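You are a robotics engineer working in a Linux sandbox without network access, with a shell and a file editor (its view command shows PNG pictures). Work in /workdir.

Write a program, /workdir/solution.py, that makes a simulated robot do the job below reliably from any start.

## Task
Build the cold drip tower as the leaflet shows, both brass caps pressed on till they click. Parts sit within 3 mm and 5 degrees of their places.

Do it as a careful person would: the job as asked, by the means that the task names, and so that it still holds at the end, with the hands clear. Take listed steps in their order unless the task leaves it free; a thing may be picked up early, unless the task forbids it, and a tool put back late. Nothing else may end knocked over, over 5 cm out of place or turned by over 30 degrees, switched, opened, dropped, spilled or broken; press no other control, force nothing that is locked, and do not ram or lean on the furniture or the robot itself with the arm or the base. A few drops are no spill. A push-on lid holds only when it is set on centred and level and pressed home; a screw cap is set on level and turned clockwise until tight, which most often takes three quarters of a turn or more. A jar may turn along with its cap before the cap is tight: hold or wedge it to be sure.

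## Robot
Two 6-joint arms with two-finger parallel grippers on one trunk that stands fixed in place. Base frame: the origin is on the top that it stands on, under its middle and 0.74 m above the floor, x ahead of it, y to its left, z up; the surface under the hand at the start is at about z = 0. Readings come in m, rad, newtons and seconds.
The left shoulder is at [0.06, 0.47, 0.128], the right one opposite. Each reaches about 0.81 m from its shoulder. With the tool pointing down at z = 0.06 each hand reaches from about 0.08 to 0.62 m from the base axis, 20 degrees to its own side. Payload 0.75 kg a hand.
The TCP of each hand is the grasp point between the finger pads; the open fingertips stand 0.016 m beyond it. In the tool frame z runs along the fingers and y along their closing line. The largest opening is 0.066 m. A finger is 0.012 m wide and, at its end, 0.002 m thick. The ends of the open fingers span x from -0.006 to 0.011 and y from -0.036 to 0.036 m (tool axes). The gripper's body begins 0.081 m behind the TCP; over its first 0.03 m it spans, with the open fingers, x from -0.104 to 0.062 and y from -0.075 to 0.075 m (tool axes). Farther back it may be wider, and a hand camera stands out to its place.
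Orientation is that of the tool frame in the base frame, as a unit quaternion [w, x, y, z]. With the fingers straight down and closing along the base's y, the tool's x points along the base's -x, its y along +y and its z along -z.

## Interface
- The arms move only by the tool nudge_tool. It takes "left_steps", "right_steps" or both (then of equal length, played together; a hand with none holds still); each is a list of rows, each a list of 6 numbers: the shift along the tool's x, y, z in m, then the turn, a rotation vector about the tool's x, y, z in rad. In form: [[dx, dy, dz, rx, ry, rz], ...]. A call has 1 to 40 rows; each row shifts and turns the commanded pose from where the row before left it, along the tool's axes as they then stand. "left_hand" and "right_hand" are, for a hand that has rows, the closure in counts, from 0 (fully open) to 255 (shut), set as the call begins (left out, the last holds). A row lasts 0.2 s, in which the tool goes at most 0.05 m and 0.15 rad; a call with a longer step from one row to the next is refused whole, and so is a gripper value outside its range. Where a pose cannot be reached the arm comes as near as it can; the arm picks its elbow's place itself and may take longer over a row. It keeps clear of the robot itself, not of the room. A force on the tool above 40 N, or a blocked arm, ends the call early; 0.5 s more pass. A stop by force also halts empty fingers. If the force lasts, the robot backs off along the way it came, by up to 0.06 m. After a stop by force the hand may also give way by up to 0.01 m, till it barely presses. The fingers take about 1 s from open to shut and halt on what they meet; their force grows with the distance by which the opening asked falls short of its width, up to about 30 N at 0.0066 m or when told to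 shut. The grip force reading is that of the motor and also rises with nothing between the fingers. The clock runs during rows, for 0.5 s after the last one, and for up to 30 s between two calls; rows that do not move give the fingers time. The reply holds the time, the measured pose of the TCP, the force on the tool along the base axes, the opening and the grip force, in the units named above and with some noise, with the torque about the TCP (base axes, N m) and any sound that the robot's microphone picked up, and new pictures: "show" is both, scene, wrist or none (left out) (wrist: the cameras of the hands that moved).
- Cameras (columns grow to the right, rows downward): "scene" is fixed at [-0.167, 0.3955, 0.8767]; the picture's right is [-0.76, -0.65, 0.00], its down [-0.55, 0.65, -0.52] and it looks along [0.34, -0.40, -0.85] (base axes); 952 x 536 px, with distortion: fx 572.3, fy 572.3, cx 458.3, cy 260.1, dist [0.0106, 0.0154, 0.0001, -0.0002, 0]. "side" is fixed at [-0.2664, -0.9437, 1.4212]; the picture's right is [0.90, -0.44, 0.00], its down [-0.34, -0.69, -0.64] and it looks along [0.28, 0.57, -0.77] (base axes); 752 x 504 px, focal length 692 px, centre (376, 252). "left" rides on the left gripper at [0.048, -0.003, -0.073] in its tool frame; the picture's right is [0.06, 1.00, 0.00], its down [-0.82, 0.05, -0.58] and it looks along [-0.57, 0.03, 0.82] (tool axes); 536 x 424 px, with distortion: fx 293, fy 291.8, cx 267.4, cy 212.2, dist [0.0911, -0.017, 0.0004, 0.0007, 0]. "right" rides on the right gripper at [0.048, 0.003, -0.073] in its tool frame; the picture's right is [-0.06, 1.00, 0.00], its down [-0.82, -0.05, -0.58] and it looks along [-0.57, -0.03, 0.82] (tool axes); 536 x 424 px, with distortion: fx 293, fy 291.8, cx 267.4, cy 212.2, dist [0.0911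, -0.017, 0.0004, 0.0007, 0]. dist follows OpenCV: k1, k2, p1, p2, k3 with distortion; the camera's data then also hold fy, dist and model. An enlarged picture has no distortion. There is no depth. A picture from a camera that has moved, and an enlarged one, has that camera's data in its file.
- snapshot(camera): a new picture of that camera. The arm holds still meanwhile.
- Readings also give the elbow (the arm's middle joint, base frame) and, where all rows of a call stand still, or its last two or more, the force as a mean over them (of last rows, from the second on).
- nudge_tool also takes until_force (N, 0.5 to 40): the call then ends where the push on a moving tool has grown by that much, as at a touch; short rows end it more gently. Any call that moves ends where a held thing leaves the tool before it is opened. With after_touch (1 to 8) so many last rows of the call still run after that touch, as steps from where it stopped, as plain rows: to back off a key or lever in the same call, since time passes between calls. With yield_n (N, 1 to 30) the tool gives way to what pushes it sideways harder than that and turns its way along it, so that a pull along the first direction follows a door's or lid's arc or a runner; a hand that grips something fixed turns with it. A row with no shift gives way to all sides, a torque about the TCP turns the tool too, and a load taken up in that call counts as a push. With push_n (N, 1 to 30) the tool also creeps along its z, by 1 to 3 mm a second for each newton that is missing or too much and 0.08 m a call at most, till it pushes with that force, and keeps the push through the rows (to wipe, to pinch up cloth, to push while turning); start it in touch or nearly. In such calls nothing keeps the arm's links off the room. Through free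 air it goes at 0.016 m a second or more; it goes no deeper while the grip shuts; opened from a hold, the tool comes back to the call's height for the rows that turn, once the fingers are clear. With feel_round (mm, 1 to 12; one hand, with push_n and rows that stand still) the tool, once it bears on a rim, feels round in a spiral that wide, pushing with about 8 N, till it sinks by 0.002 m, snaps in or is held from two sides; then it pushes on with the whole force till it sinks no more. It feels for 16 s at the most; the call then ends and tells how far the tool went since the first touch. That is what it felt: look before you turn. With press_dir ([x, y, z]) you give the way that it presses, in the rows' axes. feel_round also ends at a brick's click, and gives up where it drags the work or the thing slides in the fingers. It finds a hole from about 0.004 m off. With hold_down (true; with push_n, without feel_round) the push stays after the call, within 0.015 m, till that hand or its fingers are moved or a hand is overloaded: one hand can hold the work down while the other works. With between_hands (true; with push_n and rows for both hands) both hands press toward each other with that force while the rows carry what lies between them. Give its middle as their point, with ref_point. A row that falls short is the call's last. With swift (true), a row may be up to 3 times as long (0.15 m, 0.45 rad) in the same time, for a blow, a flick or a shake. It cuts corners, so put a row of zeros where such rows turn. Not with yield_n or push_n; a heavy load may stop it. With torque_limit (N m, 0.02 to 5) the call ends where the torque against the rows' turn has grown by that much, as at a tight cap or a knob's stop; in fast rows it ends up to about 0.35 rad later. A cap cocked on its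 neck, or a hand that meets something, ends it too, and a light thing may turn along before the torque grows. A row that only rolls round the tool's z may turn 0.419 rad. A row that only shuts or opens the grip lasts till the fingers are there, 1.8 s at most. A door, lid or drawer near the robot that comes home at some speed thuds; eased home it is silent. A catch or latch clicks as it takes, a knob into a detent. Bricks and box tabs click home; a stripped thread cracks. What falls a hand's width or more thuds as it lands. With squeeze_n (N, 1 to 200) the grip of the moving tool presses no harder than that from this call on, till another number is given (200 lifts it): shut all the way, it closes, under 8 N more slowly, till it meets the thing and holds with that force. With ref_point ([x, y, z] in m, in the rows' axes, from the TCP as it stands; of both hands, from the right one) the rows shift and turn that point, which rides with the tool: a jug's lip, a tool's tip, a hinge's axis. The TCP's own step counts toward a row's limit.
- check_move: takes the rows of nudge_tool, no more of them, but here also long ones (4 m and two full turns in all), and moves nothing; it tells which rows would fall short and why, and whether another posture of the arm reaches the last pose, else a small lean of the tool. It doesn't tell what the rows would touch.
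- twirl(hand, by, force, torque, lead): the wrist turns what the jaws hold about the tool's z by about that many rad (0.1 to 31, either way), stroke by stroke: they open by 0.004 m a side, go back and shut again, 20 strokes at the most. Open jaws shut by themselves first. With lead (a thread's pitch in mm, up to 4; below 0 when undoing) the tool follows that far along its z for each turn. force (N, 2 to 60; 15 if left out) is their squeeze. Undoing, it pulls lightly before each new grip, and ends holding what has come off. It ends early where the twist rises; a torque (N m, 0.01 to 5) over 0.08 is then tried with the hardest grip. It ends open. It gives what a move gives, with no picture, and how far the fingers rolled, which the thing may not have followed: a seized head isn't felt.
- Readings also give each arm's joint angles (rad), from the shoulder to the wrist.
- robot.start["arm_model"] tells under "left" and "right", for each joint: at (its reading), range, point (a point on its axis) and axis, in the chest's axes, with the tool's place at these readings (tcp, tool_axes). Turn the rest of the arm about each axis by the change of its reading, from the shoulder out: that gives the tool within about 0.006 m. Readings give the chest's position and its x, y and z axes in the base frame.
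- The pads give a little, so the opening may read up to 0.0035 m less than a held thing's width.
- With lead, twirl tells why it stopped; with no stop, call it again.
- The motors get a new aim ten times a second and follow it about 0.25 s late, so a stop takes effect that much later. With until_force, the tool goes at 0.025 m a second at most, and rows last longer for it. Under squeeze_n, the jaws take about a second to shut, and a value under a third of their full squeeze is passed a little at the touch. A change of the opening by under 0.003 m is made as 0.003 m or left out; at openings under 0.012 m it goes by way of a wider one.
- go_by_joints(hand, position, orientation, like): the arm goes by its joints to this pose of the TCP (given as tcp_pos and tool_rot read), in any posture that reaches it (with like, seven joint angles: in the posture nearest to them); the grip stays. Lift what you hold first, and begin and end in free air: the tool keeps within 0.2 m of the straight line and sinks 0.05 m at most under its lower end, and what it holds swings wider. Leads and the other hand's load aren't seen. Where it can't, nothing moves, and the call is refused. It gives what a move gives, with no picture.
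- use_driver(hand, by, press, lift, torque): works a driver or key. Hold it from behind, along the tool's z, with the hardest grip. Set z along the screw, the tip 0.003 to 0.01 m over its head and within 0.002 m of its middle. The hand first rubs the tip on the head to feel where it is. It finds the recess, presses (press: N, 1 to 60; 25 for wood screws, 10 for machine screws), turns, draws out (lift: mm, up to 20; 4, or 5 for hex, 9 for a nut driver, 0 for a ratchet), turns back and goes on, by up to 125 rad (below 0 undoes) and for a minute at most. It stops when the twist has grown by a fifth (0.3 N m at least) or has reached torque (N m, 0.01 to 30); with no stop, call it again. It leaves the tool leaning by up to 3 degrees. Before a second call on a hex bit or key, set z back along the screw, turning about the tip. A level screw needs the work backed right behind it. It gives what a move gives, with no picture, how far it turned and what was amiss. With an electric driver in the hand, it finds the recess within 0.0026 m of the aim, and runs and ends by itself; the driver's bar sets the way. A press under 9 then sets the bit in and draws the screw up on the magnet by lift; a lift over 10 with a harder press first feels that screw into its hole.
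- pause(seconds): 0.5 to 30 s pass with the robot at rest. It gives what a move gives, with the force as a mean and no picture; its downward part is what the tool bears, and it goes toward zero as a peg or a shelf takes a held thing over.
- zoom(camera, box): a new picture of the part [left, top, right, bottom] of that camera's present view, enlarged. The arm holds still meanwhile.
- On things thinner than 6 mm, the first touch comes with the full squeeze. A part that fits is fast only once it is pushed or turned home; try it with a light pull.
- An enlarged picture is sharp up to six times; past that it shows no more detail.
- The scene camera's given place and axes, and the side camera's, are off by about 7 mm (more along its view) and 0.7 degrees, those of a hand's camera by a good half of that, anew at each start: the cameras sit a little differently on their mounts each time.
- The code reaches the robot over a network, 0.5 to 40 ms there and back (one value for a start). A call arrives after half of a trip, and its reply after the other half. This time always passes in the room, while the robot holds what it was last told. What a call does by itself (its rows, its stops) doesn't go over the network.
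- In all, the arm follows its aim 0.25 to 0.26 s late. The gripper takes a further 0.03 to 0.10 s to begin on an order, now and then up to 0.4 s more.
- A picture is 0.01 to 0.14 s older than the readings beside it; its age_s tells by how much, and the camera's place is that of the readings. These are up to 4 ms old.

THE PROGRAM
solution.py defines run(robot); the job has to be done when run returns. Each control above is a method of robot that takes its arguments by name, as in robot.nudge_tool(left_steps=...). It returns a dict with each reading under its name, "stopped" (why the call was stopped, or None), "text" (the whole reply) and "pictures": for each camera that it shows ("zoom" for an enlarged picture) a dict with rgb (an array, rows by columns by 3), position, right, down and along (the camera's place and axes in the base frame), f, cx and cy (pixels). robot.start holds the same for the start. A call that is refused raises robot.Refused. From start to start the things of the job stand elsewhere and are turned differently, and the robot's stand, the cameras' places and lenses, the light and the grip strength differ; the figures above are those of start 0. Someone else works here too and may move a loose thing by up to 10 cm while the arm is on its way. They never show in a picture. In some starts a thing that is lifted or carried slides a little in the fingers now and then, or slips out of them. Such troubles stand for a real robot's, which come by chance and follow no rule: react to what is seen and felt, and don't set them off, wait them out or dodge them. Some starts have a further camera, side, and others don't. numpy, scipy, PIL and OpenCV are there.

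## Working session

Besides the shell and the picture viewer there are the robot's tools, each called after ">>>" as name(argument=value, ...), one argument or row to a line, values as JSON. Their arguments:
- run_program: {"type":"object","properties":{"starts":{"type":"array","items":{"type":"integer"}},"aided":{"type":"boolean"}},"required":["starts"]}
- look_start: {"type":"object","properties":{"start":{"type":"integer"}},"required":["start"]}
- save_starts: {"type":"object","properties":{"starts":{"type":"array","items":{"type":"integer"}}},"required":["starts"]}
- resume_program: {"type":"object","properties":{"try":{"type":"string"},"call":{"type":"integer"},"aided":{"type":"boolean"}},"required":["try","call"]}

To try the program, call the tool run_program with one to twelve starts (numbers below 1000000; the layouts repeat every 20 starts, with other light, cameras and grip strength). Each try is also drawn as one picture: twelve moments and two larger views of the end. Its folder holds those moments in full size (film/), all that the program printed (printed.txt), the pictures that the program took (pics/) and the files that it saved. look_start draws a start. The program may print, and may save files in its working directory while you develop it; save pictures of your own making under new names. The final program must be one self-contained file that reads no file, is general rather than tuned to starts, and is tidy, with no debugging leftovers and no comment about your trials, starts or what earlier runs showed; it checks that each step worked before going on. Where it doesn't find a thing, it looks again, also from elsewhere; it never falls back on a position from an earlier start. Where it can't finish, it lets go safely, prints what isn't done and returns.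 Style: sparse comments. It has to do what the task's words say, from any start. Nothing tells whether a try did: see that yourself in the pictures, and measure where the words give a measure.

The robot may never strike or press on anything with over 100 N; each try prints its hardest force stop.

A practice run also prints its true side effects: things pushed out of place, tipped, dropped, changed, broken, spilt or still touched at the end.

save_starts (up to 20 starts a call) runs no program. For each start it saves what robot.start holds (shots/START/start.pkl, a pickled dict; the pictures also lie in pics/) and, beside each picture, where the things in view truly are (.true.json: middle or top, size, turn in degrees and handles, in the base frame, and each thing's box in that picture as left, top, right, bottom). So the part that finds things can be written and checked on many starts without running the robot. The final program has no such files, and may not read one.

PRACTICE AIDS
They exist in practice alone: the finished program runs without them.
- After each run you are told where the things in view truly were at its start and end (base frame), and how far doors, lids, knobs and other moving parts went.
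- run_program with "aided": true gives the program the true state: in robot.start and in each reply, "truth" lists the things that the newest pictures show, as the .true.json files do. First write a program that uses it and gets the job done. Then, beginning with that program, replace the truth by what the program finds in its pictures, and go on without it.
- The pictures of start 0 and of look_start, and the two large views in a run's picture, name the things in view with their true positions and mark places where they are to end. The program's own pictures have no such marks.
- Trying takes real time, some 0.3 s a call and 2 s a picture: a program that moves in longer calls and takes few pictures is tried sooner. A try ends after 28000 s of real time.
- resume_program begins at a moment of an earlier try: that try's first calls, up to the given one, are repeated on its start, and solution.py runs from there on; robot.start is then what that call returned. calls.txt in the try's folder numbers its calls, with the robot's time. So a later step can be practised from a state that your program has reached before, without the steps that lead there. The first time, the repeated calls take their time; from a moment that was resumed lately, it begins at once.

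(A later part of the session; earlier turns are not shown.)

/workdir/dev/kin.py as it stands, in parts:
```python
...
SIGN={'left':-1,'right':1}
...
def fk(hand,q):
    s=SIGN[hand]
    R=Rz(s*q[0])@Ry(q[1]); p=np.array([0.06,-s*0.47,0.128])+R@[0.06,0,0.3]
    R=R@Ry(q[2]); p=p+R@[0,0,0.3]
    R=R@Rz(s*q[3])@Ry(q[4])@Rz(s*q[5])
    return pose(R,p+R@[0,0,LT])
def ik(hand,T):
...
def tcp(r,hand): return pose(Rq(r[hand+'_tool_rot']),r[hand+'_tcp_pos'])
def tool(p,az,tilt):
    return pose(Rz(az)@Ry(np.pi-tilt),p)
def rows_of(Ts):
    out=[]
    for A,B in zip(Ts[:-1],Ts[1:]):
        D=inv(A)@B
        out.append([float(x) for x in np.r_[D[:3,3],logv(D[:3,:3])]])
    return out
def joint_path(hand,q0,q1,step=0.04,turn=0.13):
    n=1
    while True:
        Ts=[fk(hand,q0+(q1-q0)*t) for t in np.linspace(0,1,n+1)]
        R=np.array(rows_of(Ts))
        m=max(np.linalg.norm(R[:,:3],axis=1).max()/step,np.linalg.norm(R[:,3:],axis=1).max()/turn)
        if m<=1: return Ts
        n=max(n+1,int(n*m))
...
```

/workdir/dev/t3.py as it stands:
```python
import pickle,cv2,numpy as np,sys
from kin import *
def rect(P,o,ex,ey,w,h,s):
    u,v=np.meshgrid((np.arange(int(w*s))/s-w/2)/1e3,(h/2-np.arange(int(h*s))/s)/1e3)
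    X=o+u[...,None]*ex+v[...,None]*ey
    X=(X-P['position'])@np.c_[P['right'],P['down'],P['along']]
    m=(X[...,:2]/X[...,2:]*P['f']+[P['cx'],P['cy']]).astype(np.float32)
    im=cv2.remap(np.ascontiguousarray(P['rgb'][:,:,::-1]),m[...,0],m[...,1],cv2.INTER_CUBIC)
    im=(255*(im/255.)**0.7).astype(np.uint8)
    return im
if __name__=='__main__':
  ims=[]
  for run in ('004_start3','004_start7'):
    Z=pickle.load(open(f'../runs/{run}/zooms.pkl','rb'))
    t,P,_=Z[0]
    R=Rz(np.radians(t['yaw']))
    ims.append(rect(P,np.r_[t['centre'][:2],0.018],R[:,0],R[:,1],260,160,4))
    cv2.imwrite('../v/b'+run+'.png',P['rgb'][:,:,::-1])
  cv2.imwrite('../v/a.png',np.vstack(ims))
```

View /workdir/v/a.png

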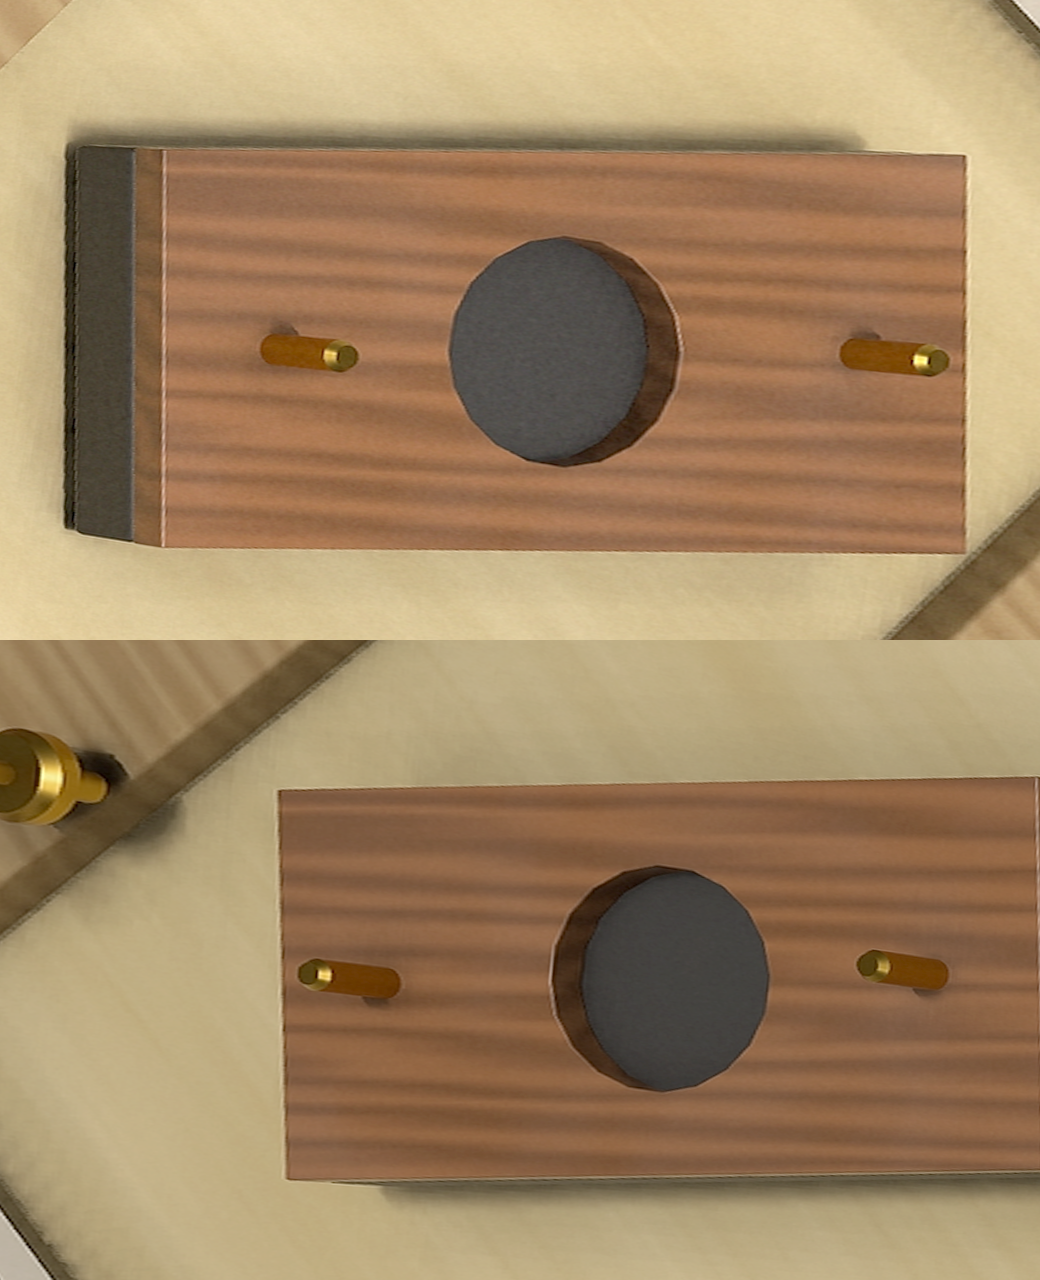

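```bash
cd /workdir; cat > dev/e2.py <<'EOF'
def run(robot):
    r=robot.start
    t0=time.time()
    truth=r['truth']
    rng=np.random.default_rng(int(abs(truth[0]['yaw'])))
    cmd={h:tcp(r,h) for h in SIGN}
    def move(h,T,**kw):
        rows=rows_of(joint_path(h,ik(h,cmd[h]),ik(h,T)))+[[0.]*6]
        for k in range(0,len(rows),40):
            r=robot.nudge_tool(**{h+'_steps':rows[k:k+40]},**(kw if k+40>=len(rows) else {}))
        cmd[h]=T
        if 'reach' in r['text'] or r['stopped']:
            cmd[h]=tcp(r,h)
        return r
    out=[]
    base=np.array(truth[0]['centre'])
    for h,o in (('left','right'),('right','left')):
        s=-SIGN[h]
        move(o,tool([0.3,-s*0.68,0.25],-s*0.7,0))
        sh=np.array([0.06,s*0.47,0])
        n=0
        while n<36:
            tgt=base if rng.random()<0.55 else np.array([0.33,s*0.24,0])
            tgt=tgt+np.r_[rng.normal(0,0.025,2),0]
            az=np.arctan2(*(tgt-sh)[1::-1])+rng.uniform(-1.3,1.3)+(np.pi if rng.random()<0.15 else 0)
            tilt=rng.uniform(-0.4,0.7)
            T=tool([0,0,0],az,tilt)
            a=rng.uniform(0.25,0.65)
            T[:3,3]=tgt-T[:3,:3]@(np.array([0.048,0,-0.073])+rng.uniform(0.22,0.4)*np.array([-np.sin(a),0,np.cos(a)]))
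            q=ik(h,T)
            if q is None or q[2]<0.5 or q[2]>2.7 or abs(q[5])>2.8 or q[4]>2.1 or q[4]<0.4 or abs(q[3])>1.5 or q[0]<-0.7 or q[0]>1.3: continue
            P=np.array([X[:3,3] for X in joint_path(h,ik(h,cmd[h]),q)])
            if P[:,2].min()<0.16 or P[:,0].max()>0.39 or np.hypot(P[:,0],P[:,1]).min()<0.2: continue
            r=move(h,T,show='wrist')
            out.append((h,T,r)); n+=1
            if n%6==0:
                j=(n//6-1)%6
                for sg in (1,-1):
                    q2=q.copy(); q2[j]+=sg*0.06
                    move(h,fk(h,q2)); r=move(h,T,show='wrist'); out.append((h,T,r))
    pickle.dump((robot.start,out),open('data.pkl','wb'))
    print('time',time.time()-t0)
EOF
cat dev/kin.py dev/e2.py > solution.py
```

```text
(no output)
```

>>> run_program(
  starts=[7,10,17,9],
  aided=true,
)

```text
start 7: the program ran to its end; ended at 257 s after 122 calls; force stops 0; side effects: none; picture: runs/005_start7/film.png
truly, at the start (base frame, m): drip tower base middle [0.298, -0.017, 0.017], turned 143.0 degrees; long dark post middle [0.368, 0.33, 0.064], turned -90.0 degrees; short pale post middle [0.368, -0.31, 0.057], turned -90.0 degrees; wooden deck middle [0.427, 0.346, 0.015], turned 91.0 degrees; long dark post middle [0.368, 0.27, 0.064], turned -90.0 degrees; short pale post middle [0.368, -0.37, 0.057], turned -90.0 degrees; wooden deck middle [0.436, -0.305, 0.015], turned -90.0 degrees; glass carafe middle [0.325, 0.155, 0.04], turned 25.0 degrees; white carafe lid middle [0.234, 0.179, 0.017], turned 115.0 degrees; amber coffee chamber middle [0.293, 0.325, 0.037], turned -90.0 degrees; filter plunger middle [0.31, 0.259, 0.037], turned 57.0 degrees; black chamber lid middle [0.204, 0.311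, 0.017], turned 116.0 degrees; blue water glass middle [0.271, -0.197, 0.04], turned 139.0 degrees; drip needle middle [0.397, -0.158, 0.051], turned 27.0 degrees; blue lid middle [0.286, -0.379, 0.017], turned 11.0 degrees; brass cap middle [0.436, 0.142, 0.021], turned -90.0 degrees
truly, at the end (base frame, m): drip tower base middle [0.298, -0.017, 0.017], turned 143.0 degrees; long dark post middle [0.368, 0.33, 0.064], turned -90.0 degrees; short pale post middle [0.368, -0.31, 0.057], turned -90.0 degrees; wooden deck middle [0.427, 0.346, 0.015], turned 91.0 degrees; long dark post middle [0.368, 0.27, 0.064], turned -90.0 degrees; short pale post middle [0.368, -0.37, 0.057], turned -90.0 degrees; wooden deck middle [0.436, -0.305, 0.015], turned -90.0 degrees; glass carafe middle [0.325, 0.155, 0.04], turned 25.0 degrees; white carafe lid middle [0.234, 0.179, 0.017], turned 115.0 degrees; amber coffee chamber middle [0.293, 0.325, 0.037], turned -90.0 degrees; filter plunger middle [0.31, 0.259, 0.037], turned 57.0 degrees; black chamber lid middle [0.204, 0.311, 0.017], turned 116.0 degrees; blue water glass middle [0.271, -0.197, 0.04], turned 139.0 degrees; drip needle middle [0.397, -0.158, 0.051], turned 27.0 degrees; blue lid middle [0.286, -0.379, 0.017], turned 11.0 degrees; brass cap middle [0.436, 0.142, 0.021], turned -90.0 degrees
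time 312.3247640132904

start 10: the program ran to its end; ended at 263 s after 122 calls; force stops 0; side effects: none; picture: runs/005_start10/film.png
truly, at the start (base frame, m): drip tower base middle [0.307, -0.021, 0.017], turned 141.0 degrees; long dark post middle [0.368, 0.33, 0.064], turned -90.0 degrees; short pale post middle [0.368, -0.31, 0.057], turned -90.0 degrees; wooden deck middle [0.436, 0.265, 0.015], turned -90.0 degrees; long dark post middle [0.368, 0.27, 0.064], turned -90.0 degrees; short pale post middle [0.368, -0.37, 0.057], turned -90.0 degrees; wooden deck middle [0.436, -0.305, 0.015], turned -90.0 degrees; glass carafe middle [0.32, 0.131, 0.04], turned 108.0 degrees; white carafe lid middle [0.152, 0.295, 0.007], turned 146.0 degrees; amber coffee chamber middle [0.286, 0.361, 0.037], turned -4.0 degrees; filter plunger middle [0.293, 0.22, 0.037], turned 22.0 degrees; black chamber lid middle [0.233, 0.285, 0.017], turned -90.0 degrees; blue water glass middle [0.243, -0.174, 0.04], turned -178.0 degrees; drip needle middle [0.333, -0.174, 0.051], turned 92.0 degrees; blue lid middle [0.272, -0.389, 0.017], turned -143.0 degrees; brass cap middle [0.297, 0.286, 0.021], turned -118.0 degrees
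truly, at the end (base frame, m): drip tower base middle [0.307, -0.021, 0.017], turned 141.0 degrees; long dark post middle [0.368, 0.33, 0.064], turned -90.0 degrees; short pale post middle [0.368, -0.31, 0.057], turned -90.0 degrees; wooden deck middle [0.436, 0.265, 0.015], turned -90.0 degrees; long dark post middle [0.368, 0.27, 0.064], turned -90.0 degrees; short pale post middle [0.368, -0.37, 0.057], turned -90.0 degrees; wooden deck middle [0.436, -0.305, 0.015], turned -90.0 degrees; glass carafe middle [0.32, 0.131, 0.04], turned 108.0 degrees; white carafe lid middle [0.152, 0.295, 0.007], turned 146.0 degrees; amber coffee chamber middle [0.286, 0.361, 0.037], turned -4.0 degrees; filter plunger middle [0.293, 0.22, 0.037], turned 22.0 degrees; black chamber lid middle [0.233, 0.285, 0.017], turned -90.0 degrees; blue water glass middle [0.243, -0.174, 0.04], turned -178.0 degrees; drip needle middle [0.333, -0.174, 0.051], turned 92.0 degrees; blue lid middle [0.272, -0.389, 0.017], turned -143.0 degrees; brass cap middle [0.297, 0.286, 0.021], turned -118.0 degrees
time 312.5847158432007

start 17: the program ran to its end; ended at 248 s after 122 calls; force stops 0; side effects: none; picture: runs/005_start17/film.png
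truly, at the start (base frame, m): drip tower base middle [0.304, -0.001, 0.017], turned -31.0 degrees; long dark post middle [0.368, 0.33, 0.064], turned -90.0 degrees; short pale post middle [0.368, -0.31, 0.057], turned -90.0 degrees; wooden deck middle [0.436, 0.265, 0.015], turned -90.0 degrees; long dark post middle [0.368, 0.27, 0.064], turned -90.0 degrees; short pale post middle [0.368, -0.37, 0.057], turned -90.0 degrees; wooden deck middle [0.436, -0.305, 0.015], turned -90.0 degrees; glass carafe middle [0.363, 0.17, 0.04], turned -90.0 degrees; white carafe lid middle [0.282, 0.167, 0.017], turned -92.0 degrees; amber coffee chamber middle [0.293, 0.325, 0.037], turned -90.0 degrees; filter plunger middle [0.293, 0.245, 0.037], turned -90.0 degrees; black chamber lid middle [0.178, 0.217, 0.007], turned -95.0 degrees; blue water glass middle [0.158, -0.157, 0.03], turned 66.0 degrees; drip needle middle [0.329, -0.205, 0.051], turned 126.0 degrees; blue lid middle [0.268, -0.33, 0.017], turned -90.0 degrees; brass cap middle [0.447, 0.117, 0.021], turned 103.0 degrees
truly, at the end (base frame, m): drip tower base middle [0.304, -0.001, 0.017], turned -31.0 degrees; long dark post middle [0.368, 0.33, 0.064], turned -90.0 degrees; short pale post middle [0.368, -0.31, 0.057], turned -90.0 degrees; wooden deck middle [0.436, 0.265, 0.015], turned -90.0 degrees; long dark post middle [0.368, 0.27, 0.064], turned -90.0 degrees; short pale post middle [0.368, -0.37, 0.057], turned -90.0 degrees; wooden deck middle [0.436, -0.305, 0.015], turned -90.0 degrees; glass carafe middle [0.363, 0.17, 0.04], turned -90.0 degrees; white carafe lid middle [0.282, 0.167, 0.017], turned -92.0 degrees; amber coffee chamber middle [0.293, 0.325, 0.037], turned -90.0 degrees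; filter plunger middle [0.293, 0.245, 0.037], turned -90.0 degrees; black chamber lid middle [0.178, 0.217, 0.007], turned -95.0 degrees; blue water glass middle [0.158, -0.157, 0.03], turned 66.0 degrees; drip needle middle [0.329, -0.205, 0.051], turned 126.0 degrees; blue lid middle [0.268, -0.33, 0.017], turned -90.0 degrees; brass cap middle [0.447, 0.117, 0.021], turned 103.0 degrees
time 307.16937160491943

start 9: the program ran to its end; ended at 258 s after 122 calls; force stops 0; side effects: none; picture: runs/005_start9/film.png
truly, at the start (base frame, m): drip tower base middle [0.255, -0.027, 0.017], turned 46.0 degrees; long dark post middle [0.368, 0.33, 0.064], turned -90.0 degrees; short pale post middle [0.366, -0.307, 0.057], turned -88.0 degrees; wooden deck middle [0.436, 0.265, 0.015], turned -90.0 degrees; long dark post middle [0.368, 0.27, 0.064], turned -90.0 degrees; short pale post middle [0.368, -0.367, 0.057], turned -88.0 degrees; wooden deck middle [0.434, -0.3, 0.015], turned -88.0 degrees; glass carafe middle [0.355, 0.134, 0.04], turned -172.0 degrees; white carafe lid middle [0.225, 0.268, 0.017], turned -36.0 degrees; amber coffee chamber middle [0.306, 0.43, 0.024], turned 175.0 degrees; filter plunger middle [0.233, 0.348, 0.037], turned 84.0 degrees; black chamber lid middle [0.146, 0.263, 0.007], turned -65.0 degrees; blue water glass middle [0.263, -0.22, 0.04], turned -88.0 degrees; drip needle middle [0.381, -0.167, 0.051], turned 175.0 degrees; blue lid middle [0.282, -0.348, 0.017], turned 167.0 degrees; brass cap middle [0.331, 0.231, 0.021], turned 46.0 degrees
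truly, at the end (base frame, m): drip tower base middle [0.255, -0.027, 0.017], turned 46.0 degrees; long dark post middle [0.368, 0.33, 0.064], turned -90.0 degrees; short pale post middle [0.366, -0.307, 0.057], turned -88.0 degrees; wooden deck middle [0.436, 0.265, 0.015], turned -90.0 degrees; long dark post middle [0.368, 0.27, 0.064], turned -90.0 degrees; short pale post middle [0.368, -0.367, 0.057], turned -88.0 degrees; wooden deck middle [0.434, -0.3, 0.015], turned -88.0 degrees; glass carafe middle [0.355, 0.134, 0.04], turned -172.0 degrees; white carafe lid middle [0.225, 0.268, 0.017], turned -36.0 degrees; amber coffee chamber middle [0.306, 0.43, 0.024], turned 175.0 degrees; filter plunger middle [0.233, 0.348, 0.037], turned 84.0 degrees; black chamber lid middle [0.146, 0.263, 0.007], turned -65.0 degrees; blue water glass middle [0.263, -0.22, 0.04], turned -88.0 degrees; drip needle middle [0.381, -0.167, 0.051], turned 175.0 degrees; blue lid middle [0.282, -0.348, 0.017], turned 167.0 degrees; brass cap middle [0.331, 0.231, 0.021], turned 46.0 degrees
time 317.3484916687012
```

```bash
cd /workdir; cat > dev/t4.py <<'EOF'
import pickle,cv2,numpy as np,sys
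ims=[]
for run,idx in (('005_start7',(0,3,60)),('005_start10',(1,10,70)),('005_start17',(2,20,75)),('005_start9',(4,22,80))):
    s,D=pickle.load(open(f'../runs/{run}/data.pkl','rb'))
    ims.append(np.hstack([D[i][2]['pictures'][D[i][0]]['rgb'][:,:,::-1] for i in idx]))
cv2.imwrite('../v/a.png',np.vstack(ims[:3]))
EOF
cd dev; python3 t4.py
```

```text
(no output)
```

View /workdir/v/a.png

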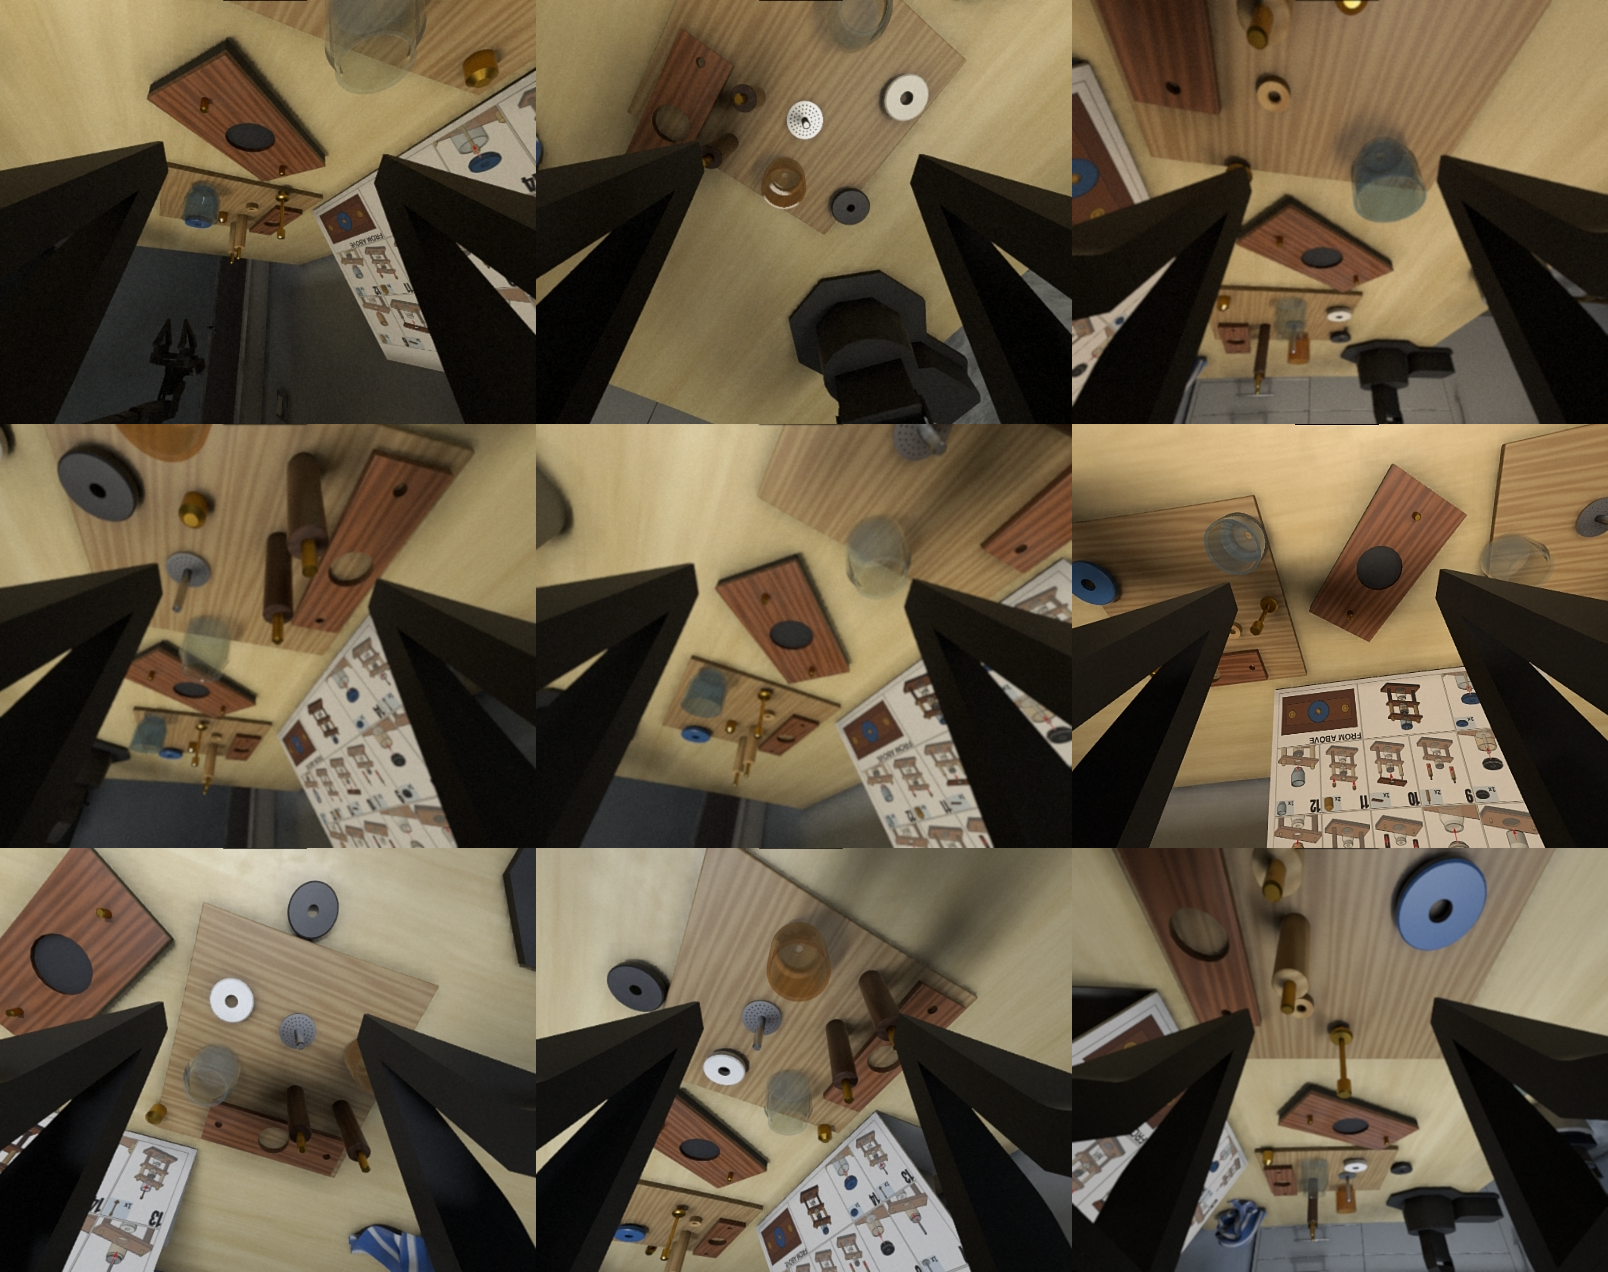

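```bash
cd /workdir; cat > dev/t5.py <<'EOF'
import pickle,cv2,numpy as np,sys
from kin import *
from t3 import rect
sel=[('004_start7',1),('004_start3',1),('004_start7',2),('004_start3',4),('004_start7',4),('004_start3',5),('004_start7',6),('004_start7',7),('004_start7',8),('004_start3',9),('004_start7',10),('004_start7',11),('004_start7',12),('004_start3',6)]
def grid(im,s,w,h):
    o=im.copy()
    for k in range(0,int(w)+1,10): cv2.line(o,(int(k*s),0),(int(k*s),im.shape[0]),(255,255,0),1)
    for k in range(0,int(h)+1,10): cv2.line(o,(0,int(k*s)),(im.shape[1],int(k*s)),(255,255,0),1)
    return cv2.addWeighted(im,0.8,o,0.2,0)
ims=[]
for run,i in sel:
    Z=pickle.load(open(f'../runs/{run}/zooms.pkl','rb'))
    t,P,_=Z[i]
    d=np.array(t['centre'])-P['position']
    ex=np.cross(d,[0,0,1]);ex/=np.linalg.norm(ex)
    print(t['name'],np.degrees(np.arcsin(-d[2]/np.linalg.norm(d))))
    ims.append(grid(rect(P,np.array(t['centre']),ex,np.array([0,0,1.]),100,140,4),4,100,140))
cv2.imwrite('../v/a.png',np.vstack([np.hstack(ims[k:k+4]) for k in (0,4)]))
cv2.imwrite('../v/b.png',np.vstack([np.hstack(ims[k:k+3]) for k in (8,11)]))
EOF
cd dev; python3 t5.py
```

```text
long dark post 37.40441606777443
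long dark post 39.236685836353686
short pale post 26.610039136512203
glass carafe 37.4399301194158
glass carafe 36.95480547538309
white carafe lid 41.10327148092168
amber coffee chamber 41.421244085678026
filter plunger 39.60276434000232
black chamber lid 45.71743942240913
blue water glass 34.241031174313406
drip needle 28.974658051507486
blue lid 27.979833745397293
brass cap 34.52849321809268
amber coffee chamber 45.122608370484436
```

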